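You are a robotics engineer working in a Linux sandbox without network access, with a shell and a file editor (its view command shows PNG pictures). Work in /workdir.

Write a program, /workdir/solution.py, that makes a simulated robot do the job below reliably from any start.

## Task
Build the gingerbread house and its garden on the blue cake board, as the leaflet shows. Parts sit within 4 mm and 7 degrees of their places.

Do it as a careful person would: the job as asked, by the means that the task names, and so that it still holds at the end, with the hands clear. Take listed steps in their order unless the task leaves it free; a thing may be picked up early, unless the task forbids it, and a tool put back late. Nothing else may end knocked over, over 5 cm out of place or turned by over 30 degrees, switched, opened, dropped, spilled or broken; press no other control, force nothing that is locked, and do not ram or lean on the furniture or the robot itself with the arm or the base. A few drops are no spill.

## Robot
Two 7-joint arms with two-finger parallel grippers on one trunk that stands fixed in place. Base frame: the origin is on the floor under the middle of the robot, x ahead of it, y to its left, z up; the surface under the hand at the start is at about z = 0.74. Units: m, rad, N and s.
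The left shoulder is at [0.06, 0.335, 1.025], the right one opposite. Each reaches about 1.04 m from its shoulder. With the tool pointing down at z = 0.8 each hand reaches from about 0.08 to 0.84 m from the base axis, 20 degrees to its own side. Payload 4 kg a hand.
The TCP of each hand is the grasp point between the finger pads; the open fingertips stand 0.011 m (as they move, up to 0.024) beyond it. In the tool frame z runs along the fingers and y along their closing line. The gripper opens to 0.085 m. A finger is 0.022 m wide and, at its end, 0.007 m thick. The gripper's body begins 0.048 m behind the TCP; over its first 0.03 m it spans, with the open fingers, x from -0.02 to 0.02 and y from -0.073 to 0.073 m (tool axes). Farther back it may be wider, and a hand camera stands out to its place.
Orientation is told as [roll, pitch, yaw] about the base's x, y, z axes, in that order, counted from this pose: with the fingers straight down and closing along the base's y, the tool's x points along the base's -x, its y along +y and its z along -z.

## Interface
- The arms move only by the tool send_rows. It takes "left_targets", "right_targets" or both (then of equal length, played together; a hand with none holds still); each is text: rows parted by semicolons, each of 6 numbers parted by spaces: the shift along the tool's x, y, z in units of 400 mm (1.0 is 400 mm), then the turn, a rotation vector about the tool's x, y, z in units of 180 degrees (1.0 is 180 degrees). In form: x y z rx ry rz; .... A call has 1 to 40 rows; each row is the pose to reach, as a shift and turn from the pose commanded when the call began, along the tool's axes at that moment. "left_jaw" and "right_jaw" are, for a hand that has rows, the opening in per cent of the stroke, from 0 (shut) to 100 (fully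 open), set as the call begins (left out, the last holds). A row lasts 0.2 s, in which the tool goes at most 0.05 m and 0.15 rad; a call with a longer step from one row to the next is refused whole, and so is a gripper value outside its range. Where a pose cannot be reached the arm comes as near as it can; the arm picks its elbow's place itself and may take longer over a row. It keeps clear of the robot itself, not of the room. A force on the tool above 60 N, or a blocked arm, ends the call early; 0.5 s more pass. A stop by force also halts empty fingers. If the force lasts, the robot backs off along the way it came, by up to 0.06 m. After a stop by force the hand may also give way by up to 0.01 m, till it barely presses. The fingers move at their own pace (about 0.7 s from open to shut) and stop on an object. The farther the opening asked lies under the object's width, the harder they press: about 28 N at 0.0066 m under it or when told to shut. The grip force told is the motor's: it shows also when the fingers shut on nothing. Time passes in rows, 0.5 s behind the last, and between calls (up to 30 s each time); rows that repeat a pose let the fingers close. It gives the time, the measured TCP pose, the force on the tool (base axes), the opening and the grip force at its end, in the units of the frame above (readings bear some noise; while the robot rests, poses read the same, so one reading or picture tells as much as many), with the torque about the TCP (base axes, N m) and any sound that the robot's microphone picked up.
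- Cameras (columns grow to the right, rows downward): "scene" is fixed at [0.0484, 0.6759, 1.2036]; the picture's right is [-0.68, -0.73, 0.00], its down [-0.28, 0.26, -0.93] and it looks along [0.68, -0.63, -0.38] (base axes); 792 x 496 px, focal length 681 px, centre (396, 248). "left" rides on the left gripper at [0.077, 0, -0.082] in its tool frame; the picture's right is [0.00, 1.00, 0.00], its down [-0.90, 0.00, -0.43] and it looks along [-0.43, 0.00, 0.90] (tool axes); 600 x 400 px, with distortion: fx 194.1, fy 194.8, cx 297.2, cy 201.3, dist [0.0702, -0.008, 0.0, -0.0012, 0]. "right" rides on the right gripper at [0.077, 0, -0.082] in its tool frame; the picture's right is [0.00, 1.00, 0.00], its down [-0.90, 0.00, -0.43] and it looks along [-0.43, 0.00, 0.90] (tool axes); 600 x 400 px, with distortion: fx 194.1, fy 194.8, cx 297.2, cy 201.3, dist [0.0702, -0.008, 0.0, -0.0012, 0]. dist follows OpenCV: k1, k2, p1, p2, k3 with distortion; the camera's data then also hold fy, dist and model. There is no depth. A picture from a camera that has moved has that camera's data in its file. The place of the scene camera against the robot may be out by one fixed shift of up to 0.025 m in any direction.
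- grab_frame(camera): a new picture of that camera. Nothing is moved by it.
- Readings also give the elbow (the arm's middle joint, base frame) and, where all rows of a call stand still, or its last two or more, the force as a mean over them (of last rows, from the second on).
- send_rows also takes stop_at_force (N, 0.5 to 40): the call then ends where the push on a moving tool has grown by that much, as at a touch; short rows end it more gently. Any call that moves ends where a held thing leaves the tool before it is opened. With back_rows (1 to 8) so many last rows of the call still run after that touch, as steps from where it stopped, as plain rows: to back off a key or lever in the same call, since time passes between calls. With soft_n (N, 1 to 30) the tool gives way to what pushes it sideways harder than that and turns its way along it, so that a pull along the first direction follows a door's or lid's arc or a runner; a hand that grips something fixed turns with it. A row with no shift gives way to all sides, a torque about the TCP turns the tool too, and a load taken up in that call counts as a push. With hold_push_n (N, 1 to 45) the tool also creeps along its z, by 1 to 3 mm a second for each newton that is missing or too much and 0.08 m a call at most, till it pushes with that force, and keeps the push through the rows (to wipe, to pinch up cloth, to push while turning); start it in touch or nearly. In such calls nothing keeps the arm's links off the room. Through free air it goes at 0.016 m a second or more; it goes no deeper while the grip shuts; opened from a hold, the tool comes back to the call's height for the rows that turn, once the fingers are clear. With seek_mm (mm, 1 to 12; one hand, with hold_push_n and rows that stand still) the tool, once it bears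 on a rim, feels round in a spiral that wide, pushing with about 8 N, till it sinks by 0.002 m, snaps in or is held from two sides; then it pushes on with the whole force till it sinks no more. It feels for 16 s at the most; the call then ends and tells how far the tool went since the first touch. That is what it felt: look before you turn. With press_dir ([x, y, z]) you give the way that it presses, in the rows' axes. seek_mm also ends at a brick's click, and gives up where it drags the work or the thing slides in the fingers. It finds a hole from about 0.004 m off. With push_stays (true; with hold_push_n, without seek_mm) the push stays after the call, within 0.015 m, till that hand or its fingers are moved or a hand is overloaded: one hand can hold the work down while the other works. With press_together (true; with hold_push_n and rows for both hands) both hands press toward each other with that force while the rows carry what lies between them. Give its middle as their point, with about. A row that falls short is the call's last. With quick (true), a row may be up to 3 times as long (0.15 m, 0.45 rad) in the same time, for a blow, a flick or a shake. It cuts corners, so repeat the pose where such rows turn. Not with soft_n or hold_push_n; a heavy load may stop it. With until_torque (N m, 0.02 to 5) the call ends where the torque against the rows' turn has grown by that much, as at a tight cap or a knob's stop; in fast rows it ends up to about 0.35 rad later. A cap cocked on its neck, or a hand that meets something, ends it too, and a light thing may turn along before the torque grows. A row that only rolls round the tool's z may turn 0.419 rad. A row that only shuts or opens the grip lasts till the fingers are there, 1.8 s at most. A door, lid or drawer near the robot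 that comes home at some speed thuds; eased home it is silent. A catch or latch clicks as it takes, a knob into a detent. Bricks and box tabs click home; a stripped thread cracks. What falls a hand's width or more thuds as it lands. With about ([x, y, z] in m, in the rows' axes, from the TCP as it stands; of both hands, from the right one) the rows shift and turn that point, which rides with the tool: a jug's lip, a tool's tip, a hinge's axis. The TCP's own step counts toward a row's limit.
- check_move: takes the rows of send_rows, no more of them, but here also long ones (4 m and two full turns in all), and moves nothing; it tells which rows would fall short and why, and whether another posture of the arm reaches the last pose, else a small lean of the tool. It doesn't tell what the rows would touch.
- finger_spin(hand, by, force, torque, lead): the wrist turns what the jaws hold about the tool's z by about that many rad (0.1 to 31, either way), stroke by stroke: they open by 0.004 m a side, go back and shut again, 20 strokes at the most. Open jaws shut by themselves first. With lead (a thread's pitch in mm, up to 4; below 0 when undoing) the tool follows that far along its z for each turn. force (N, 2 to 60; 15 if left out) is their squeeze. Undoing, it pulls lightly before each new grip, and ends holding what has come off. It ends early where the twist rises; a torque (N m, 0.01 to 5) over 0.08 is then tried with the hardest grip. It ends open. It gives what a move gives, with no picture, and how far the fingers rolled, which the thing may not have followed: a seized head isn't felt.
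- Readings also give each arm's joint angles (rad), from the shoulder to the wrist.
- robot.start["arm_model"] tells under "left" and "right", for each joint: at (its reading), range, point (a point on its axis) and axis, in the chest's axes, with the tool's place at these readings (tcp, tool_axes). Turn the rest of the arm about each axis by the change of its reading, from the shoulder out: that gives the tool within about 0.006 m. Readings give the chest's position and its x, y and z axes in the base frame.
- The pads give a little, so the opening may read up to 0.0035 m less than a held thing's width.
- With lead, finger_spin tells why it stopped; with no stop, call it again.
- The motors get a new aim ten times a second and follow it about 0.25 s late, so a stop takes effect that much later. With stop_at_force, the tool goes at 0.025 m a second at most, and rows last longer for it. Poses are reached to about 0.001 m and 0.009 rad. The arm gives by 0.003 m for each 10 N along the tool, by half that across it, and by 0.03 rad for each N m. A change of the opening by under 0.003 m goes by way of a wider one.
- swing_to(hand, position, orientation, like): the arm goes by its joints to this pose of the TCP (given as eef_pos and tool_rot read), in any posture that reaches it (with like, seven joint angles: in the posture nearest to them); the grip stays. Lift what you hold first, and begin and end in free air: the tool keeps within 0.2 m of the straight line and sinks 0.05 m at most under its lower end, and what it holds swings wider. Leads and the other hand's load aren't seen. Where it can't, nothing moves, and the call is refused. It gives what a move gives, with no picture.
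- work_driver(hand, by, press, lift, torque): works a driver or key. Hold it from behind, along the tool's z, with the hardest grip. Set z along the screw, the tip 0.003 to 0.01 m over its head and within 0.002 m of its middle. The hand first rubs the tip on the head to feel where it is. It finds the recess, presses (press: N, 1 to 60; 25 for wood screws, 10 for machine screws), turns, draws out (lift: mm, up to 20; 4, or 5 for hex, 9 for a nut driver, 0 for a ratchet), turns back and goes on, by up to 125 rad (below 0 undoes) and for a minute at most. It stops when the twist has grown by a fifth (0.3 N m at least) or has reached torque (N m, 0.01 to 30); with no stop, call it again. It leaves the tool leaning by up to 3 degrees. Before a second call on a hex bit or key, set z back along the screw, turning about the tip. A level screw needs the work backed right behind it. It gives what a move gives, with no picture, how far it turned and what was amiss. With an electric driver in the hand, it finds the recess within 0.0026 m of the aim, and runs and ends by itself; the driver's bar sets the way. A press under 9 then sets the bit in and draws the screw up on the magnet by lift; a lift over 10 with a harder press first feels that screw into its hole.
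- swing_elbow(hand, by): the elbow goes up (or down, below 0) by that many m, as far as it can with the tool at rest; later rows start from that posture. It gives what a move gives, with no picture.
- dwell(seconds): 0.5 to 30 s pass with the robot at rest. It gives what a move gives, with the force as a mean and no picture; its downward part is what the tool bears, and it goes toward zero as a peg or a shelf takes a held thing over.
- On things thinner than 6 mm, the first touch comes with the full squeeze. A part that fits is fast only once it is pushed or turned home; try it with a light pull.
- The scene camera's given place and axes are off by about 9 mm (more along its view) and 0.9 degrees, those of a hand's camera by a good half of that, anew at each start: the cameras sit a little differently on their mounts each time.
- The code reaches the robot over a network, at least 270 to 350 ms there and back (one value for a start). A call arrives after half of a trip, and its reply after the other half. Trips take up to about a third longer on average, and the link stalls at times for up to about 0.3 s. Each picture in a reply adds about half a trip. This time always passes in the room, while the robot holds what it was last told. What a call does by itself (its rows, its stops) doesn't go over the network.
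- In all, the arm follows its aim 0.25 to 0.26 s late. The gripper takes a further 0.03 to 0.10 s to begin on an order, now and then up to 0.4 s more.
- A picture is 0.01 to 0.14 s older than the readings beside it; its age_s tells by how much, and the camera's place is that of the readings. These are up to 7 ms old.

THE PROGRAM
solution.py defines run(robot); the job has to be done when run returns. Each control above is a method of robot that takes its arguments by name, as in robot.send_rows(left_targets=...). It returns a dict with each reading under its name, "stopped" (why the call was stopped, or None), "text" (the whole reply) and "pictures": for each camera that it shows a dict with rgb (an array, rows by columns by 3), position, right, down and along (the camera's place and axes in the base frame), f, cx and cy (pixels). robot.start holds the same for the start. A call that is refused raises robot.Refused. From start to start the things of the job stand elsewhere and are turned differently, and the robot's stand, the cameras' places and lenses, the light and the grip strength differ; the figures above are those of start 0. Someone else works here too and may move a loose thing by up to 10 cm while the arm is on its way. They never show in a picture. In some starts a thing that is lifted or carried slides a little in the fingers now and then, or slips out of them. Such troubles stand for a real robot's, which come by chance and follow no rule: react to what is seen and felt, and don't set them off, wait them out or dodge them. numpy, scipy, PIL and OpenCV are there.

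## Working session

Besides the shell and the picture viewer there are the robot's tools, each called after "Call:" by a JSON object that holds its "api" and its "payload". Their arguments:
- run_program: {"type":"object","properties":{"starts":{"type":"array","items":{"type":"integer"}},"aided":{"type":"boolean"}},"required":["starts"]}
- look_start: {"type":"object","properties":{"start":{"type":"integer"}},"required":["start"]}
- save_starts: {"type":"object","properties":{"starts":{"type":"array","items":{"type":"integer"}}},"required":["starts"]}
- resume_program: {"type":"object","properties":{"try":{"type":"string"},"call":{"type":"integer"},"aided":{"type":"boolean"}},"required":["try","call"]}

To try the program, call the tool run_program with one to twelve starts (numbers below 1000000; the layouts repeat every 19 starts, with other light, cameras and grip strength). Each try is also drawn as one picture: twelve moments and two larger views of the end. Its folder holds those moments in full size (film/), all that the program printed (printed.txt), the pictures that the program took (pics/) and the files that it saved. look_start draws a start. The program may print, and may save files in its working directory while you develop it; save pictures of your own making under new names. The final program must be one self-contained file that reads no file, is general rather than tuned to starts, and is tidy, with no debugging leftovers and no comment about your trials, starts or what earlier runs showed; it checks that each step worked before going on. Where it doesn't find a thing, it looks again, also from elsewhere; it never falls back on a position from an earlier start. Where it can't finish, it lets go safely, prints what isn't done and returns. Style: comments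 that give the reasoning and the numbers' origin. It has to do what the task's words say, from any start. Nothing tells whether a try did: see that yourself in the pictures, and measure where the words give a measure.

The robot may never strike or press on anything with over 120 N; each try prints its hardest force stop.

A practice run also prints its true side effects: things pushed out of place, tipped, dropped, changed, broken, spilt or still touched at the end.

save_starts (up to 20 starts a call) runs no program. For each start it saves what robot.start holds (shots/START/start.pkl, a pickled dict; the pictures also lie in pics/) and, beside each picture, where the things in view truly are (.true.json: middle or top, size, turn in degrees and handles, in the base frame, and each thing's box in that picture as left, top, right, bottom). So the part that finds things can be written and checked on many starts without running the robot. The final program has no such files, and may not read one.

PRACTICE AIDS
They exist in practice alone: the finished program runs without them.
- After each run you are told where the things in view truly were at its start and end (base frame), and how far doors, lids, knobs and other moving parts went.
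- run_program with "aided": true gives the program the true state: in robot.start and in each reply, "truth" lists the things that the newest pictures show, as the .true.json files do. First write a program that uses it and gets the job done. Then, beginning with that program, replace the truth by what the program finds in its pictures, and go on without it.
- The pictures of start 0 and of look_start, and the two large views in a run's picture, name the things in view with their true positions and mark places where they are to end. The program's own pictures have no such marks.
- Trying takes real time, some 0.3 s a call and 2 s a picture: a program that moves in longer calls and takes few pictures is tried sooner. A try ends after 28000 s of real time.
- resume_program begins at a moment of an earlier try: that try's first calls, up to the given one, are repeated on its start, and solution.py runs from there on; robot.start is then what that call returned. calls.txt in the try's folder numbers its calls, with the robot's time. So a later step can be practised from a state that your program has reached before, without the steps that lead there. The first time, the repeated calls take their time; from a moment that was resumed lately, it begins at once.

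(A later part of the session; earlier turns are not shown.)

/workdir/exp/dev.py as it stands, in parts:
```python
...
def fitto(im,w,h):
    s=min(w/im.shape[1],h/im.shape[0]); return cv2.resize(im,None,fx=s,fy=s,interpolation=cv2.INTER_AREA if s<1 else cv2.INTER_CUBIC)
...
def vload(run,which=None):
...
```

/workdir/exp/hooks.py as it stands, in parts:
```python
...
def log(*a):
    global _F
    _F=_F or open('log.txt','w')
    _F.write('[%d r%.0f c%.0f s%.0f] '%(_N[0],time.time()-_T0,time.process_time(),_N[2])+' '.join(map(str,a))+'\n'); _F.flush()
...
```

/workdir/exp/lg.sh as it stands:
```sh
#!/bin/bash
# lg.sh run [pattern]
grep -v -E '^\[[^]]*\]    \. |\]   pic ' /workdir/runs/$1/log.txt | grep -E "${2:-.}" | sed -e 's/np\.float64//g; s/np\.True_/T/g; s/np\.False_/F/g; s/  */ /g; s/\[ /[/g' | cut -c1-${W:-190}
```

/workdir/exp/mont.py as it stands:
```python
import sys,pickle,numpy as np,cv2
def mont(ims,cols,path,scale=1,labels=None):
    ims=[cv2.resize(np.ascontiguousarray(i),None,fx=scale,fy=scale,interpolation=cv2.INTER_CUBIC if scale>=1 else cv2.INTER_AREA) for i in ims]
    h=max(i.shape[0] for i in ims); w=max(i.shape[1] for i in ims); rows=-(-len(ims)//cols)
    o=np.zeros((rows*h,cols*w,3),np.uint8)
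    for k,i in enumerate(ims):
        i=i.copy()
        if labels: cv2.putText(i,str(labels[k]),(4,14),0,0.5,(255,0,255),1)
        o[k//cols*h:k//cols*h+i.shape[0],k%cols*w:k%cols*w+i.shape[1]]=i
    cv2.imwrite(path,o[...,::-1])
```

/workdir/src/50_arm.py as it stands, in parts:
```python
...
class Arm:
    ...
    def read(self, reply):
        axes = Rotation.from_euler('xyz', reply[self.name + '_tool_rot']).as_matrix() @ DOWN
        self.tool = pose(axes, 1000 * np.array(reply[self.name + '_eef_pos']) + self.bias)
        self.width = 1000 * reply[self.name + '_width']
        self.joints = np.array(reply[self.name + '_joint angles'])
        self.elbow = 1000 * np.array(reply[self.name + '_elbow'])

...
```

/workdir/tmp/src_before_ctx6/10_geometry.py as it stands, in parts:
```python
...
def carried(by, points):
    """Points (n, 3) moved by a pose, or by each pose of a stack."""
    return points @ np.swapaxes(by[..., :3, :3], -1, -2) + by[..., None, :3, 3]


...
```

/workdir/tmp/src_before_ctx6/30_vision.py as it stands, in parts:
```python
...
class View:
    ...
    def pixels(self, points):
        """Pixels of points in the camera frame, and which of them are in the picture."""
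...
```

```bash
cd /workdir; for s in 20 23 25 21 36 32 26; do echo "== $s"; W=170 bash exp/lg.sh 014_start$s 'PRINT|SEATS|END|Error|Enough'; done
```

```text
== 20
[807 r2470 c309 s1318] PRINT Trouble: the lollipop did not go home.
[948 r2791 c347 s1541] PRINT Trouble: the gate has slipped in the left hand.
[1145 r3238 c396 s1856] PRINT All parts sit in their places.
[1145 r3238 c396 s1856] SEATS [('wall', 0.22), ('wall', 0.15), ('door g', 0.22), ('window', 0.28), ('forked', 0.22), ('forked', 0.35), ('pointe', 0.5), ('pointe', 0.4), (
[1145 r3238 c396 s1856] END; open [] memory MB 374
== 23
[320 r1241 c171 s495] PRINT Trouble: the door gable did not go home.
[817 r2418 c296 s1253] PRINT Trouble: the lollipop does not sit.
[926 r2650 c327 s1423] PRINT Trouble: the lollipop does not sit.
[1292 r3511 c419 s1985] PRINT All parts sit in their places.
[1292 r3511 c419 s1985] SEATS [('wall', 0.3), ('wall', 0.28), ('door g', 0.57), ('window', 0.37), ('forked', 0.28), ('forked', 0.36), ('pointe', 0.25), ('pointe', 0.48), 
[1292 r3511 c419 s1985] END; open [] memory MB 377
== 25
[779 r2367 c303 s1209] PRINT Trouble: the lollipop does not sit.
[906 r2658 c333 s1406] PRINT Trouble: the lollipop does not sit.
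[1006 r2897 c354 s1555] PRINT Trouble: the lollipop did not go home.
[1247 r3482 c410 s1926] PRINT Trouble: the gate did not go home.
[1403 r3805 c448 s2161] PRINT All parts sit in their places.
[1403 r3805 c448 s2161] SEATS [('wall', 0.45), ('wall', 0.27), ('door g', 0.38), ('window', 0.26), ('forked', 0.36), ('forked', 0.15), ('pointe', 0.28), ('pointe', 0.29),
[1403 r3805 c448 s2161] END; open [] memory MB 358
== 21
[157 r727 c117 s245] PRINT Trouble: the fingers shut to 0.0 mm on the cake board, not 18.6.
[209 r816 c125 s318] PRINT Trouble: the fingers shut to 0.1 mm on the cake board, not 18.6.
[260 r927 c137 s393] PRINT Trouble: the fingers shut to 0.0 mm on the cake board, not 18.6.
[761 r2082 c267 s1176] PRINT Trouble: the pointed tree half has slipped in the left hand.
[843 r2277 c291 s1307] PRINT Trouble: no hand can take the forked tree half where it lies.
[882 r2344 c301 s1367] PRINT Trouble: no hand can take the forked tree half where it lies.
[901 r2388 c308 s1402] PRINT Trouble: no hand can take the forked tree half where it lies.
[920 r2425 c314 s1434] PRINT Trouble: no hand can take the forked tree half where it lies.
[945 r2470 c324 s1471] PRINT Trouble: no hand can take the forked tree half where it lies.
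[964 r2504 c329 s1506] PRINT Trouble: no hand can take the forked tree half where it lies.
[991 r2549 c333 s1544] PRINT Trouble: no hand can take the forked tree half where it lies.
[1011 r2592 c341 s1577] PRINT Trouble: no hand can take the forked tree half where it lies.
[1048 r2642 c346 s1626] PRINT Trouble: no hand can take the forked tree half where it lies.
[1069 r2680 c350 s1658] PRINT Trouble: no hand can take the forked tree half where it lies.
[1086 r2714 c357 s1685] PRINT Trouble: no hand can take the forked tree half where it lies.
 if _STORE['tr']>TROUBLES: raise Enough()
<run_path>.Enough
[1086 r2714 c357 s1685] SEATS [('wall', 0.39), ('wall', 0.16), ('door g', 0.31), ('window', 0.18), ('roof p', 0.21), ('roof p', 0.07), ('chimne', 0.26), ('forked', 0.19)]
[1086 r2714 c357 s1685] END; open ['forked tree half', 'pointed tree half', 'pointed tree half', 'lollipop', 'lollipop', 'fence', 'gate', 'fence'] memory MB 358
== 36
[164 r741 c111 s239] PRINT Trouble: the fingers shut to 0.2 mm on the cake board, not 18.6.
[209 r845 c128 s313] PRINT Trouble: the fingers shut to 0.0 mm on the cake board, not 18.6.
[250 r943 c140 s375] PRINT Trouble: the fingers shut to 0.0 mm on the cake board, not 18.6.
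[542 r1663 c209 s816] PRINT Trouble: the forked tree half is no longer where it was.
[543 r1667 c209 s820] PRINT Trouble: the right hand finds no place to look from.
[909 r2379 c275 s1339] PRINT Trouble: the forked tree half is no longer where it was.
[1555 r3607 c364 s2236] PRINT Not in place: door gable, window gable, roof panel, roof panel, chimney, forked tree half, forked tree half, pointed tree half, pointed tree
[1555 r3607 c364 s2236] SEATS [('wall', 0.1), ('wall', 0.19)]
[1555 r3607 c364 s2236] END; open ['door gable', 'window gable', 'roof panel', 'roof panel', 'chimney', 'forked tree half', 'forked tree half', 'pointed tree half', 'poin
== 32
[289 r1200 c169 s466] PRINT Trouble: the door gable did not go home.
[718 r2234 c290 s1147] PRINT Trouble: the lollipop is not seen where it should be.
[754 r2327 c313 s1217] PRINT Trouble: the lollipop is not seen where it should be.
[780 r2403 c334 s1271] PRINT Trouble: the lollipop is not seen where it should be.
[874 r2654 c383 s1437] PRINT Trouble: the lollipop is no longer where it was.
[956 r2816 c405 s1558] PRINT Trouble: the lollipop has turned so far in the fingers that the hand must come anew.
[990 r2909 c418 s1611] PRINT Trouble: the lollipop is not seen where it should be.
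[1039 r3032 c432 s1685] PRINT Trouble: the lollipop is not seen where it should be.
[1091 r3166 c445 s1763] PRINT Trouble: the lollipop is not seen where it should be.
[1154 r3328 c466 s1855] PRINT Trouble: the lollipop is not where the hand was to take it.
[1229 r3494 c477 s1963] PRINT Trouble: the lollipop is not seen where it should be.
[1364 r3948 c596 s2230] PRINT Trouble: the lollipop is not seen where it should be.
[1410 r4055 c613 s2304] PRINT Trouble: the lollipop is not seen where it should be.
[1466 r4225 c633 s2397] PRINT Trouble: the lollipop is not seen where it should be.
[1502 r4353 c652 s2470] PRINT Trouble: the lollipop has slipped in the left hand.
 if _STORE['tr']>TROUBLES: raise Enough()
<run_path>.Enough
[1502 r4353 c652 s2470] SEATS [('wall', 0.45), ('wall', 0.42), ('door g', 0.48), ('window', 0.25), ('roof p', 0.5), ('roof p', 0.39), ('chimne', 0.46), ('pointe', 0.31), 
[1502 r4353 c652 s2470] END; open ['forked tree half', 'pointed tree half', 'lollipop', 'lollipop', 'fence', 'gate', 'fence'] memory MB 388
== 26
[586 r1865 c248 s946] PRINT Trouble: the pointed tree half has slipped in the left hand.
[669 r2062 c271 s1078] PRINT Trouble: no hand can take the pointed tree half where it lies.
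[692 r2103 c278 s1112] PRINT Trouble: no hand can take the pointed tree half where it lies.
[725 r2157 c285 s1161] PRINT Trouble: no hand can take the pointed tree half where it lies.
[740 r2188 c292 s1188] PRINT Trouble: no hand can take the pointed tree half where it lies.
[763 r2233 c298 s1226] PRINT Trouble: no hand can take the pointed tree half where it lies.
[778 r2265 c304 s1252] PRINT Trouble: no hand can take the pointed tree half where it lies.
[809 r2322 c313 s1299] PRINT Trouble: no hand can take the pointed tree half where it lies.
[824 r2355 c319 s1327] PRINT Trouble: no hand can take the pointed tree half where it lies.
[841 r2394 c324 s1356] PRINT Trouble: no hand can take the pointed tree half where it lies.
[871 r2447 c333 s1401] PRINT Trouble: no hand can take the pointed tree half where it lies.
[888 r2483 c342 s1432] PRINT Trouble: no hand can take the pointed tree half where it lies.
[909 r2524 c348 s1469] PRINT Trouble: no hand can take the pointed tree half where it lies.
[928 r2569 c357 s1502] PRINT Trouble: no hand can take the pointed tree half where it lies.
[943 r2600 c360 s1530] PRINT Trouble: no hand can take the pointed tree half where it lies.
 if _STORE['tr']>TROUBLES: raise Enough()
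<run_path>.Enough
[943 r2600 c360 s1530] SEATS [('wall', 0.32), ('wall', 0.3), ('door g', 0.59), ('window', 0.5), ('forked', 0.81), ('forked', 0.29), ('pointe', 0.39), ('roof p', 0.35), ('
[943 r2600 c360 s1530] END; open ['pointed tree half', 'lollipop', 'lollipop', 'fence', 'gate', 'fence'] memory MB 358
```

View /workdir/runs/014_start21/film.png

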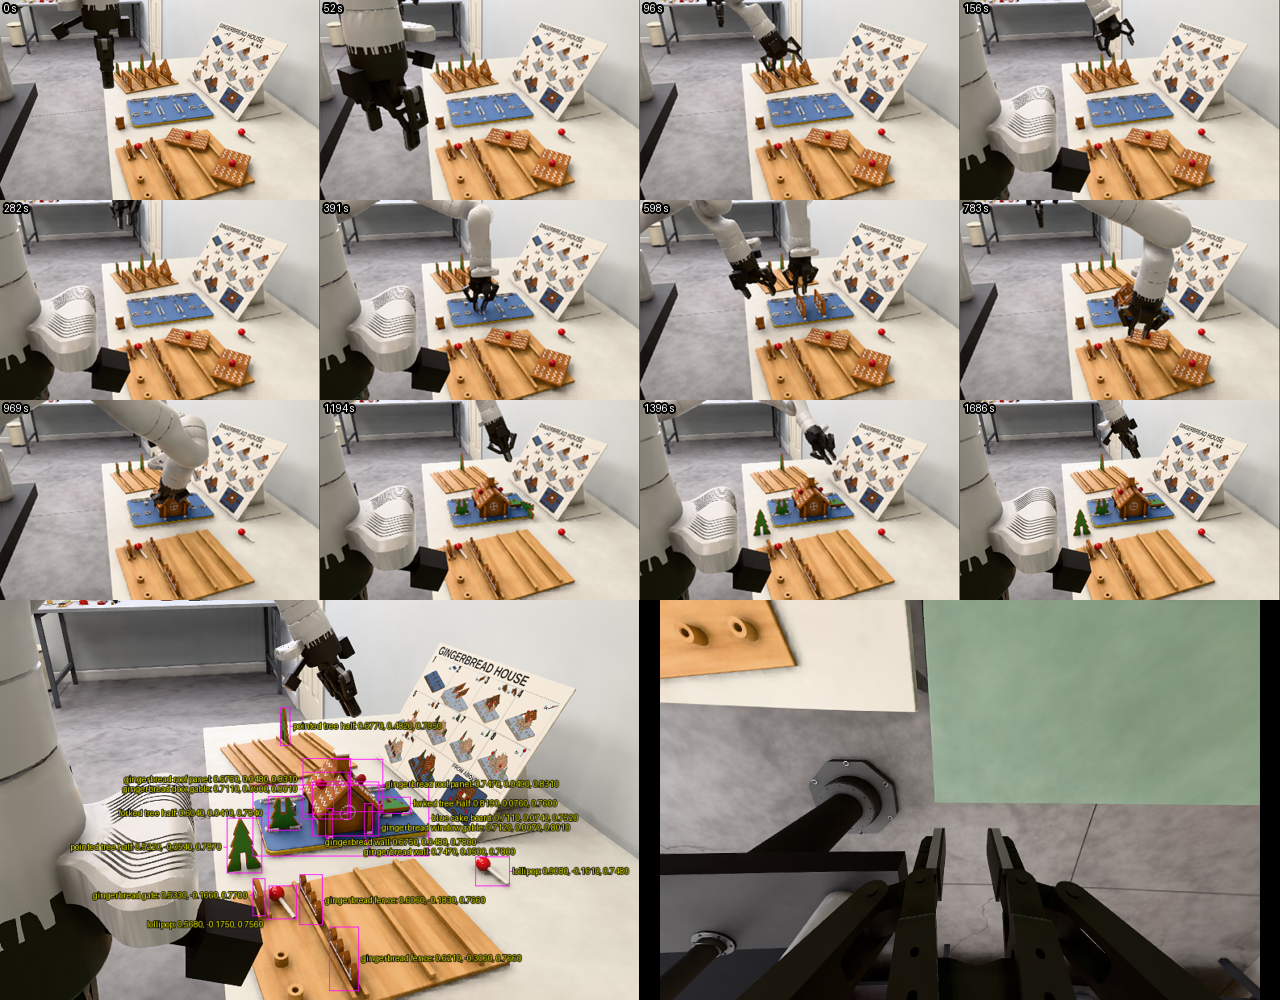

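```bash
cd /workdir; awk -F'[][ ]' '$2>=135 && $2<=160' runs/014_start21/log.txt | sed -e 's/np\.float64//g; s/  */ /g' | cut -c1-210 | grep -v 'swing_elbow' | tail -24; awk -F'[][ ]' '$2>=725 && $2<=762' runs/014_start21/log.txt | sed -e 's/np\.float64//g; s/  */ /g; s/ q \[[^]]*\]//' | cut -c1-230 | grep -v 'swing_elbow' | tail -42
```

```text
[142 r532 c75 s194] search roof panel [ 789.5 -294.3 761. ] z[ 0.65 0.76 -0. ] x[-0.76 0.65 0. ] (22.9s)
[142 r592 c85 s194] search lollipop [ 578.6 -204. 751.4] z[-0.34 0.92 0.17] x[ 0.89 0.38 -0.26] (10.6s)
[142 r644 c95 s194] search roof panel [ 714.4 -151.8 760.9] z[-0.83 0.56 0. ] x[-0.56 -0.83 -0. ] (10.3s)
[142 r652 c100 s194] search lollipop [ 916.5 -190.5 746.9] z[-0.3 0.95 0.09] x[-0.95 -0.3 0.01] (4.8s)
[142 r683 c114 s194] search chimney [520.6 -4.5 741.1] z[-0.01 -0.01 1. ] x[-0.18 0.98 0. ] (13.9s)
[142 r683 c114 s194] TAKE left cake board w18.6 at [36. 25. 25.] z [ 0. 0. -1.] y [ 1. -0. 0.] lean 0 wider () [709. 75. 753.]
[143 r702 c114 s226] . send_rows left 1 {'left_jaw': 32.94} [668.7 4.1 901.7] q [0.85 1.19 0.17 0.58 0.63 1.54 0.65] F [0.1, 0.0, -0.5] w 0.0275 
[145 r705 c115 s228] . send_rows left 7 [674.7 48.4 891.5] q [ 0.37 1.06 -0.22 0.63 0.19 1.47 1.05] F [0.4, 0.9, -1.3] w 0.0275 
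[146 r707 c115 s228] pic 22 left
[148 r711 c115 s232] . send_rows left 3 [674.2 48.9 824.7] q [ 0.36 1.1 -0.22 0.75 0.2 1.31 1.04] F [-0.1, -0.4, 0.5] w 0.0275 
[149 r713 c116 s232] pic 23 left
[149 r715 c117 s232] measure cake board True [23] moved [ 0.5 -0.3 -0. 0.1 -0.1 0.1] blur 0.82 fit 411 0.83 credit 0.97 30561 (0.3s)
[150 r717 c117 s235] . send_rows left 1 [673.9 48.6 823.5] q [ 0.36 1.11 -0.21 0.74 0.2 1.31 1.04] F [-0.7, 0.5, 0.4] w 0.0275 
[151 r719 c117 s237] . send_rows left 9 {'stop_at_force': 7} [674.2 49.1 777.8] q [ 0.35 1.15 -0.21 0.81 0.21 1.2 1.03] F [-1.2, 0.3, -0.4] w 0.0275 
[152 r720 c117 s238] . send_rows left 1 [674.3 49. 777.9] q [ 0.36 1.16 -0.21 0.78 0.21 1.22 1.03] F [-0.4, 0.4, -0.7] w 0.0275 
[153 r721 c117 s239] . send_rows left 1 [673.9 47.9 779. ] q [ 0.36 1.16 -0.21 0.78 0.21 1.22 1.03] F [-0.4, 0.1, 0.2] w 0.0275 
[154 r722 c117 s240] . send_rows left 1 [674.4 49.2 778.9] q [ 0.36 1.15 -0.21 0.79 0.2 1.22 1.03] F [0.7, -0.5, -0.4] w 0.0275 
[155 r724 c117 s242] . send_rows left 1 {'left_jaw': 0.0} [674.7 48.7 780.5] q [ 0.36 1.15 -0.21 0.79 0.2 1.22 1.03] F [0.4, -1.0, 3.7] w 0.0 
[156 r725 c117 s243] . send_rows left 1 {'left_jaw': 32.94} [673.9 49.2 778.4] q [ 0.36 1.15 -0.21 0.79 0.2 1.21 1.03] F [0.6, -0.3, -0.6] w 0.0286 
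[157 r727 c117 s245] . send_rows left 6 [673. 49. 823.9] q [ 0.36 1.1 -0.21 0.76 0.2 1.3 1.04] F [0.6, 0.5, 0.2] w 0.0279 
[157 r727 c117 s245] PRINT Trouble: the fingers shut to 0.0 mm on the cake board, not 18.6.
[157 r727 c117 s245] RECOUNT [709. 75. 753.]
[159 r730 c117 s248] . send_rows left 8 [688.8 218.5 939.2] q [-0.03 0.83 -0.21 0.99 -0.08 1.25 0.71] F [1.2, -1.2, -1.5] w 0.0279 
[160 r732 c117 s248] pic 24 left
[729 r2013 c260 s1127] . send_rows left 1 [589.1 41.4 839.6] F [-0.1, 0.9, -0.7] w 0.0067 
[730 r2017 c260 s1130] . send_rows left 7 {'stop_at_force': 7} [588.9 41.3 812. ] F [-0.4, 0.5, 0.0] w 0.0067 
[731 r2018 c260 s1131] . send_rows left 2 {'stop_at_force': 7} [589.2 41. 807.7] F [0.6, 0.5, -0.5] w 0.0067 
[732 r2021 c260 s1133] . send_rows left 5 {'stop_at_force': 4} [589.1 40.7 805.3] F [0.0, 0.0, 2.8] w 0.0067 
[733 r2024 c260 s1133] pic 118 right
[734 r2026 c260 s1133] pic 119 left
[734 r2026 c261 s1133] follow cake board True [118, 119] moved [ 0.4 -0.4 0. 0. -0. 0.1] [269. 0.65] (0.2s)
[734 r2027 c261 s1133] measure forked tree half True [118, 119] moved [-0.6 0.9 -0. 0.9 0.5 1.7] blur 0.93 fit 123 0.69 credit 0.91 2021 (0.8s)
[734 r2027 c261 s1133] RELEASE forked tree half 0.38 [-1. 1. 0.6 0.7 0.1 1.9]
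[735 r2031 c261 s1136] . send_rows left 1 {'left_jaw': 23.53} [588.1 41.1 803.1] F [-0.9, 0.2, -0.3] w 0.0201 
[736 r2033 c261 s1138] . send_rows left 8 [581.7 41.5 847.7] F [-0.2, -0.3, 0.5] w 0.0201 
[737 r2035 c261 s1138] pic 120 right
[738 r2037 c261 s1138] pic 121 left
[738 r2037 c262 s1138] follow cake board True [120, 121] moved [-0.2 -0.2 -0. 0. 0. 0.1] [317. 0.74] (0.2s)
[738 r2039 c264 s1138] measure forked tree half True [120, 121] moved [ 0.3 -0.6 -0.2 -0.4 -0.1 -1.5] blur 0.84 fit 183 0.77 credit 0.90 2293 (0.2s)
[738 r2039 c264 s1138] put SITS forked tree half 0.23 [-0.7 0.5 0.4 0.3 0.1 0.4] (7.4s)
[738 r2040 c264 s1138] choose pointed tree half 4.1 left (0.0s)
[738 r2040 c264 s1138] choose pointed tree half 4.1 left (0.0s)
[738 r2040 c264 s1138] TAKE left pointed tree half w23.4 at [-11. -4. 90.] z [ 0.42 0.26 -0.87] y [0.9 0. 0.4] lean 29 wider ((0.0),) [740. 496. 796.]
[739 r2042 c264 s1144] . send_rows left 1 {'left_jaw': 42.35} [581.8 41.5 847.2] F [-0.6, 0.1, -1.4] w 0.0362 
[741 r2045 c264 s1147] . send_rows left 10 [624. 220.9 938.9] F [-0.6, 0.4, -0.4] w 0.0362 
[743 r2048 c264 s1150] . send_rows left 12 [694.6 544.9 937.3] F [0.7, 0.4, -1.4] w 0.0362 
[744 r2051 c265 s1150] pic 122 left
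[746 r2054 c265 s1154] . send_rows left 2 [719. 520.9 878.3] F [-0.5, 0.0, -0.4] w 0.0362 
[747 r2055 c265 s1154] pic 123 left
[747 r2058 c266 s1154] measure pointed tree half True [123] moved [ 0.6 0.7 0.2 0.5 0.1 -0.3] blur 1.49 fit 109 0.58 credit 0.70 934 (0.5s)
[748 r2059 c266 s1156] . send_rows left 1 [717.9 521.1 878.6] F [0.3, -0.2, 0.6] w 0.0362 
[749 r2061 c267 s1159] . send_rows left 9 {'stop_at_force': 7} [732.2 505.2 839.4] F [-0.1, 0.0, -0.5] w 0.0362 
[750 r2062 c267 s1160] . send_rows left 1 [732.3 505.4 839.6] F [0.0, -0.2, -0.2] w 0.0362 
[751 r2063 c267 s1161] . send_rows left 1 [732.4 505.1 839.5] F [0.9, 1.1, 0.0] w 0.0362 
[752 r2064 c267 s1162] . send_rows left 1 [732.4 505.3 839.6] F [-0.1, 0.1, 0.3] w 0.0362 
[753 r2065 c267 s1164] . send_rows left 1 {'left_jaw': 0.0} [732.4 505.5 840.4] F [-0.5, -1.0, 1.7] w 0.0239 
[753 r2065 c267 s1164] take got 23.9 (2.1s)
[754 r2068 c267 s1166] . send_rows left 6 [731.7 506.3 875.5] F [-1.0, 0.0, -0.5] w 0.0239 
[754 r2068 c267 s1166] PUT left pointed tree half [-108. 30. 0.]
[756 r2072 c267 s1169] . send_rows left 9 [763.9 326. 936.1] F [0.8, 0.8, -0.7] w 0.0239 
[758 r2076 c267 s1172] . send_rows left 10 [812.4 53.4 938.3] F [-0.3, -0.7, 0.9] w 0.0239 
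[759 r2078 c267 s1172] pic 124 left
[761 r2082 c267 s1176] . send_rows right 8 [672. -86.8 836.1] F [-0.1, -0.9, 0.7] w 0.0278 
[761 r2082 c267 s1176] PRINT Trouble: the pointed tree half has slipped in the left hand.
[762 r2084 c267 s1176] . send_rows left 1 {'left_jaw': 0.0} [812.6 53.8 938.6] F [0.9, 0.0, -0.3] w 0.0 stopped in row 1 (left hand): the held thing left the tool; the commanded pose is now the measured one 
[762 r2084 c267 s1176] RECOUNT [818. 43. 894.]
```

```bash
cd /workdir; cat > exp/rng.sh <<'EOF'
#!/bin/bash
# rng.sh run from to [exclude]
awk -F'[][ ]' -v a=$2 -v b=$3 '$2>=a && $2<=b' /workdir/runs/$1/log.txt | sed -e 's/np\.float64//g; s/  */ /g; s/ q \[[^]]*\]//; s/ r[0-9]* c[0-9]* / /; s/\[ /[/g; s/send_rows //; s/stop_at_force/saf/; s/; the commanded pose is now the measured one//' | grep -v -E "swing_elbow|${4:-XXXX}" | cut -c1-${W:-200}
EOF
bash exp/rng.sh 014_start26 565 590; echo; bash exp/rng.sh 014_start26 590 669 '\] \. |\] pic|follow|measure'; echo; W=200 bash exp/lg.sh 014_start36 'PRINT|follow cake|TAKE|PUT|RECOUNT|aside|draw|search_base|choose' | head -70
```

```text
[566 s916] . left 6 [469.7 166.5 897.5] F [-0.6, -0.1, 0.5] w 0.0159 
[568 s919] . left 11 [513. 296.7 926.3] F [0.0, -0.6, -0.4] w 0.0159 
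[570 s923] . left 11 [555.7 428.1 956.5] F [0.8, 0.2, -0.6] w 0.0159 
[572 s924] pic 101 left
[574 s928] . left 2 [553.1 434.4 887.1] F [-0.4, 0.4, -0.6] w 0.0159 
[575 s928] pic 102 left
[575 s928] measure pointed tree half True [102] moved [0.3 0.8 0.1 0.8 -0.1 0.1] blur 1.74 fit 89 0.82 credit 0.71 408 (0.2s)
[576 s930] . left 1 [553.3 435.4 888.8] F [-0.5, -0.9, -0.8] w 0.0159 
[577 s933] . left 9 {'saf': 7} [554.4 441.6 846.3] F [0.3, 0.2, 0.1] w 0.0159 
[578 s934] . left 1 [553.3 440.6 845.2] F [0.5, 0.9, -0.3] w 0.0159 
[579 s935] . left 1 [553.6 440.7 845.3] F [0.3, -1.4, 0.3] w 0.0159 
[580 s936] . left 1 [553.5 440.7 844.2] F [1.0, 0.6, 0.3] w 0.0159 
[581 s937] . left 1 {'left_jaw': 0.0} [553.6 440.7 844.4] F [0.7, -0.6, 0.0] w 0.0068 
[581 s937] take got 6.8 (2.0s)
[582 s939] . left 6 [553.9 440.6 879.5] F [0.0, 0.1, -0.1] w 0.0068 
[582 s939] PUT left pointed tree half [-108. 30. 0.]
[584 s942] . left 9 [578.1 343.6 940.5] F [0.7, 0.3, 0.1] w 0.0068 
[586 s946] . left 10 [611.1 202.4 939.2] F [0.4, -1.4, 0.3] w 0.0001 stopped in row 10 (left hand): the held thing left the tool 
[586 s946] PRINT Trouble: the pointed tree half has slipped in the left hand.
[587 s947] . left 1 {'left_jaw': 0.0} [611.1 204.2 939.7] F [0.2, -0.2, 0.0] w 0.0001 
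[587 s947] RECOUNT [608. 202. 890.]
[589 s950] . right 7 [445.5 -276.5 868.3] F [0.3, -0.2, -0.3] w 0.0277 

[612 s982] search pointed tree half [643.9 223.5 754.3] z[0.84 0.53 -0.1 ] x[0.47 -0.81 -0.36] (1.1s)
[612 s982] recount done (5.9s)
[620 s998] choose pointed tree half 1.9 left (0.2s)
[620 s998] TAKE left pointed tree half w7.0 at [-2. 0. 96.] z [0.13 -0. -0.99] y [0. 1. 0.] lean 7 wider ((0.0),) [619. 447. 795.]
[635 s1019] take got 6.8 (1.9s)
[636 s1021] PUT left pointed tree half [-108. 30. 0.]
[665 s1072] RELEASE pointed tree half 0.24 [0.6 0.2 0.1 0.1 0.3 -1.7]
[669 s1078] put SITS pointed tree half 0.31 [1.1 0.2 0.5 -0.2 -0.1 -1.5] (9.5s)
[669 s1078] choose pointed tree half inf left (2.3s)
[669 s1078] PRINT Trouble: no hand can take the pointed tree half where it lies.
[669 s1078] RECOUNT [683. 249. 749.]

[62 r97 c5 s72] search_base cake board [725.4 103. 749.8] z[0. -0. 1.] x[0.02 1. 0. ] (3.4s)
[147 r276 c26 s186] search_base rack [590.1 394.9 746.5] z[-0. 0. 1.] x[-0.24 -0.97 0. ] (13.0s)
[147 r318 c36 s186] search_base tray [547.1 -148.4 747.8] z[-0. -0. 1.] x[-0.02 -1. -0. ] (9.9s)
[147 r320 c37 s186] follow cake board True [15, 14, 18, 17, 16] moved [0.2 -0.2 0.1 0. 0. 0. ] [2641. 0.82] (0.5s)
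[147 r693 c109 s186] TAKE left cake board w18.6 at [36. 25. 25.] z [0. 0. -1.] y [-1. 0. 0.] lean 0 wider () [729. 102. 753.]
[164 r741 c111 s239] PRINT Trouble: the fingers shut to 0.2 mm on the cake board, not 18.6.
[164 r741 c111 s239] RECOUNT [729. 102. 753.]
[189 r778 c112 s270] follow cake board True [26, 24, 25] moved [-0.3 -0.3 0.3 0.1 0. 0. ] [1691. 0.81] (0.5s)
[189 r799 c126 s270] TAKE left cake board w18.6 at [36. 25. 25.] z [0. 0. -1.] y [-1. 0. 0.] lean 0 wider () [730. 101. 753.]
[209 r845 c128 s313] PRINT Trouble: the fingers shut to 0.0 mm on the cake board, not 18.6.
[209 r845 c128 s313] RECOUNT [730. 101. 753.]
[232 r881 c130 s341] follow cake board False [29, 31, 30] moved [0. 0. 0. 0. -0. -0.] [1542. 0.1] (0.5s)
[232 r886 c132 s341] search_base cake board [785.2 96.3 752.1] z[-0. 0. 1.] x[0.05 1. -0. ] (2.1s)
[232 r899 c137 s341] TAKE left cake board w18.6 at [36. 29. 27.] z [-0. -0.17 -0.98] y [-1. 0. 0.] lean 10 wider () [785. 96. 753.]
[250 r943 c140 s375] PRINT Trouble: the fingers shut to 0.0 mm on the cake board, not 18.6.
[250 r943 c140 s375] RECOUNT [785. 97. 753.]
[284 r1000 c141 s420] follow cake board True [36, 34, 35] moved [-0.1 -0.4 0.2 0. 0. -0.1] [1706. 0.81] (0.5s)
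[306 r1057 c151 s456] choose wall 0.3 left (0.5s)
[306 r1057 c151 s456] TAKE left wall w7.0 at [-0. -0. 52.] z [-0.26 0. -0.97] y [0. 1. 0.] lean 15 wider ((0.0),) [590. 395. 776.]
[324 r1091 c153 s483] PUT left wall [36. 25. 0.]
[335 r1125 c156 s501] follow cake board True [41, 42] moved [0. -0.2 0. -0. -0. 0.1] [887. 0.85] (0.2s)
[342 r1144 c157 s512] follow cake board True [43, 44] moved [-0.2 0.2 0. -0. -0. 0. ] [876. 0.82] (0.3s)
[346 r1156 c158 s517] follow cake board True [45, 46] moved [0.1 -0. -0.1 -0. 0. -0. ] [928. 0.83] (0.3s)
[354 r1175 c162 s533] choose wall 0.3 left (0.0s)
[354 r1175 c162 s533] TAKE left wall w7.0 at [13. -0. 52.] z [-0.26 0. -0.97] y [0. 1. 0.] lean 15 wider ((0.0),) [653. 380. 775.]
[370 r1202 c164 s557] PUT left wall [-36. 25. 0.]
[381 r1229 c167 s574] follow cake board True [50, 51] moved [0.1 0. 0.2 0. 0. -0. ] [851. 0.83] (0.2s)
[389 r1247 c168 s585] follow cake board True [52, 53] moved [-0.2 0.1 0.1 -0. 0. 0. ] [821. 0.8] (0.3s)
[393 r1257 c169 s591] follow cake board True [54, 55] moved [0. 0. -0.2 -0. -0. 0. ] [918. 0.84] (0.3s)
[405 r1295 c180 s617] choose door gable 30.3 left (1.1s)
[405 r1295 c180 s617] TAKE left door gable w7.0 at [-0. 0. 87.] z [0. -0. -1.] y [-0. -1. 0.] lean 0 wider ((0.0),) [716. 365. 797.]
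[423 r1328 c182 s644] choose door gable 30.5 right (0.1s)
[423 r1328 c182 s644] aside door gable [556.8 106.4 740. ] z[0. -0. 1.] x[-0.83 0.56 -0. ] (0.5s)
[423 r1328 c182 s644] PUT left door gable [-0.07 229. -11.84]
[451 r1423 c188 s683] follow cake board True [60, 61, 62] moved [0.1 0.6 0.3 -0. 0.1 -0.2] [506. 0.65] (0.2s)
[461 r1451 c189 s698] follow cake board True [63, 64] moved [0.1 0.3 0.2 -0. 0. 0. ] [385. 0.65] (0.3s)
[461 r1455 c191 s698] choose door gable 30.7 left (0.6s)
[461 r1455 c191 s698] TAKE left door gable w7.0 at [-0. 0. 87.] z [0. -0. -1.] y [-0. -1. 0.] lean 0 wider ((0.0),) [556. 108. 789.]
[474 r1479 c194 s718] choose door gable 30.9 right (0.1s)
[474 r1479 c194 s718] aside door gable [547.4 14.5 740. ] z[0. 0. 1.] x[-0.95 -0.3 -0. ] (0.3s)
[474 r1479 c194 s718] PUT left door gable [-93.43 233.15 -12.74]
[495 r1544 c199 s748] follow cake board True [67, 68, 69] moved [0.1 -0.2 -0.1 0. -0. 0.3] [347. 0.79] (0.2s)
[504 r1566 c199 s762] follow cake board True [70, 71] moved [-1.6 1.2 0.1 -0. -0. -0.1] [112. 0.73] (0.2s)
[504 r1569 c202 s762] choose door gable 30.9 left (0.1s)
[504 r1569 c202 s762] TAKE left door gable w7.0 at [-36. 0. 67.] z [0.26 -0. -0.97] y [-0. -1. 0.] lean 15 wider ((0.0),) [548. 13. 790.]
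[520 r1593 c204 s784] choose door gable 30.4 right (0.1s)
[520 r1594 c204 s784] aside door gable [585.2 221. 740. ] z[0. -0. 1.] x[0.07 1. 0. ] (0.3s)
[520 r1594 c204 s784] PUT left door gable [116.81 203.94 -12.27]
[542 r1663 c209 s816] PRINT Trouble: the forked tree half is no longer where it was.
[543 r1667 c209 s820] RECOUNT [615. 519. 774.]
[543 r1667 c209 s820] PRINT Trouble: the right hand finds no place to look from.
[544 r1669 c209 s821] choose door gable 30.5 right (0.1s)
[544 r1669 c209 s821] aside door gable [640.7 -28.6 740. ] z[0. -0. 1.] x[0.28 -0.96 -0. ] (0.2s)
[544 r1669 c209 s821] PUT left door gable [-130.06 137.18 -13.13]
[563 r1715 c212 s850] follow cake board True [77, 78] moved [1.2 -1.6 -0.1 0. -0. 0.1] [431. 0.7] (0.2s)
[573 r1734 c213 s865] follow cake board True [79, 80] moved [-0. 0.1 -0.2 0. -0. -0.1] [610. 0.72] (0.3s)
[573 r1737 c215 s865] choose door gable 31.5 left (0.1s)
[573 r1737 c215 s865] TAKE left door gable w7.0 at [-36. 0. 67.] z [0.26 -0. -0.97] y [-0. -1. 0.] lean 15 wider ((0.0),) [643. -27. 790.]
[589 r1761 c217 s887] choose door gable 31.2 right (0.1s)
[589 r1761 c217 s887] aside door gable [619.8 81.8 740. ] z[0. -0. 1.] x[0.08 1. 0. ] (0.3s)
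[589 r1761 c217 s887] PUT left door gable [-21.89 164.53 -12.65]
[604 r1804 c222 s908] follow cake board True [83, 84, 85] moved [0.4 -0.1 0. -0.1 -0. -0. ] [954. 0.76] (0.3s)
[614 r1823 c223 s923] follow cake board True [86, 87] moved [-0.3 -0.1 0.1 -0. -0. 0. ] [758. 0.76] (0.3s)
[614 r1825 c225 s923] choose door gable 30.6 left (0.1s)
[614 r1825 c225 s923] TAKE left door gable w7.0 at [-0. 0. 87.] z [0. -0. -1.] y [0. 1. 0.] lean 0 wider ((0.0),) [621. 82. 790.]
[634 r1852 c227 s952] choose door gable 31.9 right (0.1s)
[634 r1852 c228 s952] aside door gable [562.2 250.5 740. ] z[-0. 0. 1.] x[0.8 0.61 0. ] (0.2s)
[634 r1852 c228 s952] PUT left door gable [144.07 230.17 -11.89]
[645 r1876 c230 s965] follow cake board True [90, 91] moved [0.8 1. -0. -0. -0. -0.3] [266. 0.77] (0.2s)
[655 r1899 c231 s979] follow cake board True [92, 93] moved [0.1 -0.4 -0. -0. -0. -0.1] [214. 0.67] (0.2s)
```

```bash
cd /workdir; cat exp/dev.py exp/show.py; ls runs/014_start26 | grep state | tail -18 | tr '\n' ' '; ls runs/014_start21 | grep state | tail -18 | tr '\n' ' '; bash exp/rng.sh 014_start26 669 692 '\] \. |follow' | grep -E 'pic|pointed'; bash exp/rng.sh 014_start21 762 882 '\] \. |follow' | grep -E 'pic|tree|aside'| cut -c1-170
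```

```text
"""offline helpers: loads src/*.py into this namespace"""
import glob,pickle,sys,time,os
for f in sorted(glob.glob('/workdir/src/*.py')): exec(compile(open(f).read(),f,'exec'))
sys.path.insert(0,'/workdir/exp')
from mont import mont
np.set_printoptions(suppress=True,linewidth=200,precision=2)
class FakeArm:
    def __init__(s,name,lens): s.name=name; s.lens=lens; s.whites=[]; s.mount=Body(None,MOUNT,spreads((6,6,9),.012)); s.side=1 if name=='left' else -1
def tool_of(l,h): return pose(Rotation.from_euler('xyz',l[h+'_tool_rot']).as_matrix()@np.diag([-1,1,-1]),np.array(l[h+'_eef_pos'])*1000)
def load(run,usecam=1):
    L=pickle.load(open(f'/workdir/runs/{run}/log.pkl','rb'))
    A={h:FakeArm(h,L['start']['pictures'][h]) for h in('left','right')}
    V=[]
    for l in L['log']:
        if l['cam']=='scene': continue
        p=l['reply']['pictures'][l['cam']]; tools={A[h]:tool_of(l['last'],h) for h in A}
        c=pose(np.array([p['right'],p['down'],p['along']]).T,np.array(p['position'])*1000)@inv(MOUNT)
        if usecam==1: tools[A[l['cam']]]=c
        if usecam==2: tools[A[l['cam']]][:3,:3]=c[:3,:3]
        v=View(A[l['cam']],tools,{A[h]:l['last'][h+'_width']*1000 for h in A},p['rgb']); v.arm.whites.append(white_of(v.rgb)); v.tag=l['tag']; v.given=c; V.append(v)
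    return A,V,L['start']['truth']
def draw(v,movers,bodies=(),scale=3,crop=True,reach=2,pad=15):
    im=cv2.resize(v.rgb,None,fx=scale,fy=scale,interpolation=cv2.INTER_CUBIC); allp=[]
    for b in movers:
        P,O,K=v.outline(b,list({*bodies,*movers}))
        if not len(P): continue
        px,w,_,_=v.slopes(b,P,O); off,cl=v.offsets(px,w,K,reach); allp.append(px)
        for p,o,c,wi in zip(px,off,cl,w):
            q=tuple(np.round((p+.5)*scale-.5).astype(int).tolist())
            cv2.circle(im,q,1,(0,255,0) if c>.3 and abs(o)<1 else (0,255,255) if c>.3 else (255,0,255),-1)
    if crop and allp:
        a=np.vstack(allp); lo=np.maximum(a.min(0)-pad,0).astype(int)*scale; hi=(a.max(0)+pad).astype(int)*scale; im=im[lo[1]:hi[1],lo[0]:hi[0]]
    return im
def fitto(im,w,h):
    s=min(w/im.shape[1],h/im.shape[0]); return cv2.resize(im,None,fx=s,fy=s,interpolation=cv2.INTER_AREA if s<1 else cv2.INTER_CUBIC)
def ortho(v,at,ur,vr,res,step=10):
    U,W=np.meshgrid(np.arange(*ur,res),np.arange(vr[1],vr[0],-res))
    uv=v.pixels(carried(inv(v.camera)@at,np.stack([U,W,0*U],-1)))[0].astype(np.float32)
    im=cv2.remap(v.rgb,uv[...,0],uv[...,1],cv2.INTER_CUBIC)
    for a in range(-(-ur[0]//step)*step,ur[1],step):
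        x=round((a-ur[0])/res)
        if a%(2*step)==0: cv2.putText(im,str(a),(x-10,10),0,.35,(0,0,255),1)
        for b in range(-(-vr[0]//step)*step,vr[1],step):
            y=round((vr[1]-b)/res); cv2.circle(im,(x,y),1,(255,0,255) if (a%50 or b%50) else (0,255,0),-1)
    for b in range(-(-vr[0]//(2*step))*2*step,vr[1],2*step): cv2.putText(im,str(b),(0,round((vr[1]-b)/res)+4),0,.35,(0,0,255),1)
    return im
def tpose(t): return shift(np.array(t['centre'])*1000)@spin(t['yaw'])
def cal(run):
    A,V,T=load(run); bp,M=pickle.load(open('/workdir/tmp/cal.pkl','rb'))[run,1]
    for h in A: A[h].mount.pose=M[h]
    return A,V,T,Body(BOARD,bp)
def resid(v,b,bodies=(),reach=2):
    P,O,K=v.outline(b,list({*bodies,b}))
    if not len(P): return np.zeros((0,9))
    px,w,J,_=v.slopes(b,P,O); off,cl=v.offsets(px,w,K,reach); sc=norm(J[:,:3],axis=1)
    return np.c_[P,O,K,off/sc,sc][(cl>.3)&(np.abs(off)<1.6)]
SH={'gingerbread wall':WALL,'gingerbread door gable':DOOR,'gingerbread window gable':WINDOW,'forked tree half':FORKED,'pointed tree half':POINTED,'gingerbread fence':FENCE,'gingerbread gate':GATE}
def plates(T): return [Body(SH[t['name']],tpose(t)@shift((0,0,-SH[t['name']].box[1,2]/2)),spreads(3,.03)) for t in T if t['name'] in SH]
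def racks(T):
    w=sorted([t for t in T if t['name']=='gingerbread wall'],key=lambda t:t['centre'][0])[0]; g=[t for t in T if 'gate' in t['name']][0]
    return [Body(RACK,tpose(w)@shift((0,0,-28))),Body(TRAY,tpose(g)@shift((0,0,-22.5)))]
NAMED={s.name:s for s in PARTS+[BOARD,RACK,TRAY]}
class FakeRobot:
    def __init__(s,lens):
        s.start={'pictures':lens,'chest position':[0,0,1.025]}
        for h,sd in(('left',1),('right',-1)):
            s.start.update({h+'_tool_rot':[0,0,0],h+'_eef_pos':[.4,.47*sd,1.],h+'_width':.085,h+'_joint angles':[0]*7,h+'_elbow':[0,0,0]})
def bodies_of(snap,A):
    out=[]
    for name,at,arm,box in snap:
        if name=='leaflet': b=leaflet(at,box[1,1])
        elif name in NAMED: b=Body(NAMED[name],at,spreads(3,.03))
        else: continue
        b.arm=A.get(arm); out.append(b)
    return out
def vload(run,which=None):
    d=glob.glob(f'/workdir/runs/{run}')[0]; R=FakeRobot(pickle.load(open(d+'/lens.pkl','rb')))
    A={h:Arm(R,h) for h in('left','right')}; A['left'].other=A['right']; A['right'].other=A['left']
    F=sorted(glob.glob(d+'/v[0-9]*.pkl')); V={}
    last=pickle.load(open(F[-1],'rb')); mounts=pickle.load(open(d+'/end.pkl','rb'))['mounts'] if os.path.exists(d+'/end.pkl') else last['mounts']
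    for h in A: A[h].mount.pose=mounts[h]
    for f in F:
        n=int(os.path.basename(f)[1:-4])
        if which is not None and n not in which: continue
        p=pickle.load(open(f,'rb')); v=View(A[p['arm']],{A[h]:t for h,t in p['tools'].items()},{A[h]:w for h,w in p['widths'].items()},p['rgb'])
        v.arm.whites.append(p['white']); v.n=n; v.truth=p['truth']; v.bodies=bodies_of(p['bodies'],A); V[n]=v
    return A,V
def wload(run,A,name='end.pkl'):
    p=pickle.load(open(f'/workdir/runs/{run}/{name}','rb')); return bodies_of(p['bodies'] if isinstance(p,dict) else p,A)
"""show.py run shape n... : draws the shape's bodies as the program had them just after each picture (snapshot of the next picture if +)"""
exec(open('exp/dev.py').read())
run,name=sys.argv[1:3]; ns=sys.argv[3:]
A,V=vload(run,[int(n.rstrip('+'))+k for n in ns for k in (0,1)]); ims=[]
for n in ns:
    v=V[int(n.rstrip('+'))]; B=V[v.n+1].bodies if n[-1]=='+' else v.bodies
    bs=[b for b in B if b.shape.name.startswith(name)]
    b=min(bs,key=lambda b:(b.arm is None,norm(carried(b.place(v),b.shape.middle[None])[0]-v.tools[v.arm][:3,3])))
    if os.environ.get('AT'): b=min(bs,key=lambda b:norm(carried(b.place(v),b.shape.middle[None])[0]-eval(os.environ['AT'])))
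    m=carried(b.place(v),b.shape.middle[None])[0]
    t=min([t for t in v.truth or [] if name in t['name']],key=lambda t:norm(np.array(t['centre'])*1000-m),default=None)
    print(n,v.arm.name,'held' if b.arm else '',m.round(1),'truth',t and (t['centre'],t['yaw'],t.get('tilt')),'credit %.2f %d'%credit(b,[v],B))
    ims.append(fitto(draw(v,[b],B,3,pad=int(os.environ.get('PAD',20))),400,330))
mont(ims,3,'tmp/o.png',labels=ns)
state0559.pkl state0582.pkl state0612.pkl state0636.pkl state0669.pkl state0692.pkl state0725.pkl state0740.pkl state0763.pkl state0778.pkl state0809.pkl state0824.pkl state0841.pkl state0871.pkl state0888.pkl state0909.pkl state0928.pkl state0943.pkl state0664.pkl state0695.pkl state0713.pkl state0738.pkl state0754.pkl state0793.pkl state0813.pkl state0843.pkl state0882.pkl state0901.pkl state0920.pkl state0945.pkl state0964.pkl state0991.pkl state1011.pkl state1048.pkl state1069.pkl state1086.pkl [669 s1078] pic 116 left
[669 s1078] measure pointed tree half True [115, 116] moved [0.5 0. 0.4 -0.3 -0.3 0.2] blur 1.13 fit 180 0.72 credit 0.74 768 (0.4s)
[669 s1078] put SITS pointed tree half 0.31 [1.1 0.2 0.5 -0.2 -0.1 -1.5] (9.5s)
[669 s1078] choose pointed tree half inf left (2.3s)
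[669 s1078] PRINT Trouble: no hand can take the pointed tree half where it lies.
[680 s1095] pic 117 left
[687 s1105] pic 118 left
[692 s1112] pic 119 left
[692 s1112] measure pointed tree half True [118, 117] moved [-0.2 0.7 0.1 0.5 0.3 0.9] blur 1.07 fit 145 0.59 credit 0.52 959 (1.1s)
[692 s1112] measure pointed tree half True [117, 119, 118] moved [-0.1 -0.3 0.4 -0.1 0. 0. ] blur 0.71 fit 567 0.79 credit 0.86 3583 (0.6s)
[692 s1112] choose pointed tree half inf left (2.4s)
[692 s1112] PRINT Trouble: no hand can take the pointed tree half where it lies.
[769 s1187] pic 125 left
[776 s1197] pic 126 left
[793 s1219] pic 127 left
[793 s1219] measure forked tree half False [125, 127, 126] moved [-0. 0. 0. -0. -0. 0.] blur 2.40 fit 292 0.05 credit -0.13 1513 (1.7s)
[793 s1219] search forked tree half [818.5 44.9 762.6] z[-0.02 0.99 -0.1 ] x[-1. -0.02 -0.02] (2.0s)
[793 s1219] search pointed tree half [845. -38.9 776.2] z[-0.13 0.99 -0.04] x[0.16 -0.02 -0.99] (1.6s)
[793 s1219] aside pointed tree half [502.3 114.4 740. ] z[0. -0. 1.] x[-0.88 0.47 -0. ] (0.2s)
[793 s1219] choose pointed tree half 11.5 left (1.9s)
[793 s1219] TAKE left pointed tree half w7.0 at [-17. 0. 83.] z [0.87 -0. -0.5 ] y [0. 1. 0.] lean 34 wider ((0.0),) [839. 8. 774.]
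[802 s1244] pic 128 left
[805 s1247] pic 129 left
[805 s1247] measure pointed tree half True [129] moved [0. -0.6 -0.1 -0.1 -0. -0.2] blur 1.49 fit 87 0.97 credit 0.81 924 (0.2s)
[813 s1260] aside pointed tree half [521.7 -51.7 740. ] z[0. -0. 1.] x[-1. -0.02 0. ] (0.5s)
[813 s1260] PUT left pointed tree half [190.54 121.53 -12.25]
[823 s1277] pic 130 left
[828 s1284] pic 131 right
[828 s1284] measure pointed tree half True [130, 131] moved [-1.7 -0.2 -0.5 -0.1 1.2 -0.4] blur 0.66 fit 210 0.73 credit 0.83 3437 (0.8s)
[833 s1291] pic 132 right
[833 s1291] measure pointed tree half True [130, 131, 132] moved [-2.1 -0.1 -0.5 0.2 1.9 -0.2] blur 0.50 fit 356 0.74 credit 0.82 5663 (0.7s)
[839 s1303] RELEASE pointed tree half 31.26 [93.1 -82.8 -10.7 -0.3 -0.3 89.5]
[842 s1307] pic 133 right
[843 s1307] pic 134 left
[843 s1307] measure pointed tree half True [133, 134] moved [0. 0.2 0. 0.4 0. -0.4] blur 0.67 fit 247 0.79 credit 0.87 2651 (0.4s)
[843 s1307] choose forked tree half inf left (1.2s)
[843 s1307] PRINT Trouble: no hand can take the forked tree half where it lies.
[856 s1330] pic 135 left
[867 s1343] pic 136 left
[882 s1367] pic 137 left
[882 s1367] measure forked tree half True [135] moved [0.1 0.1 -0. -0.3 -0.1 -0.2] blur 1.76 fit 112 0.40 credit 0.47 342 (0.4s)
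[882 s1367] measure forked tree half True [137, 135, 136] moved [0.4 -0.1 -0.4 0.6 0.3 1.3] blur 1.04 fit 282 0.77 credit 0.81 1849 (0.5s)
[882 s1367] choose forked tree half inf left (0.4s)
[882 s1367] PRINT Trouble: no hand can take the forked tree half where it lies.
```

```bash
cd /workdir; export OMP_NUM_THREADS=1 OPENBLAS_NUM_THREADS=1; cat > exp/raw.py <<'EOF'
"""raw.py run:n[:x,y,z[:size]] ... : raw pictures, cropped round a point"""
exec(open('exp/dev.py').read())
ims=[]
for a in sys.argv[1:]:
    p=a.split(':'); A,V=vload(p[0],[int(p[1])]); v=V[int(p[1])]; im=v.rgb
    if len(p)>2:
        q=carried(inv(v.camera),np.array([eval(p[2])],float)); u=v.pixels(q)[0][0]; r=int(float(p[3]) if len(p)>3 else 70)*194/norm(q)*1.2; r=int(r)
        x,y=u.astype(int); im=im[max(y-r,0):y+r,max(x-r,0):x+r]
    ims.append(fitto(im,int(os.environ.get('S',400)),400))
mont(ims,3,'tmp/o.png',labels=[a.split(':')[1] for a in sys.argv[1:]])
EOF
python exp/raw.py 014_start26:{117,118,119}:683,248,750:90 014_start21:{127,126,137}:830,30,760:100
```

```text
(no output)
```

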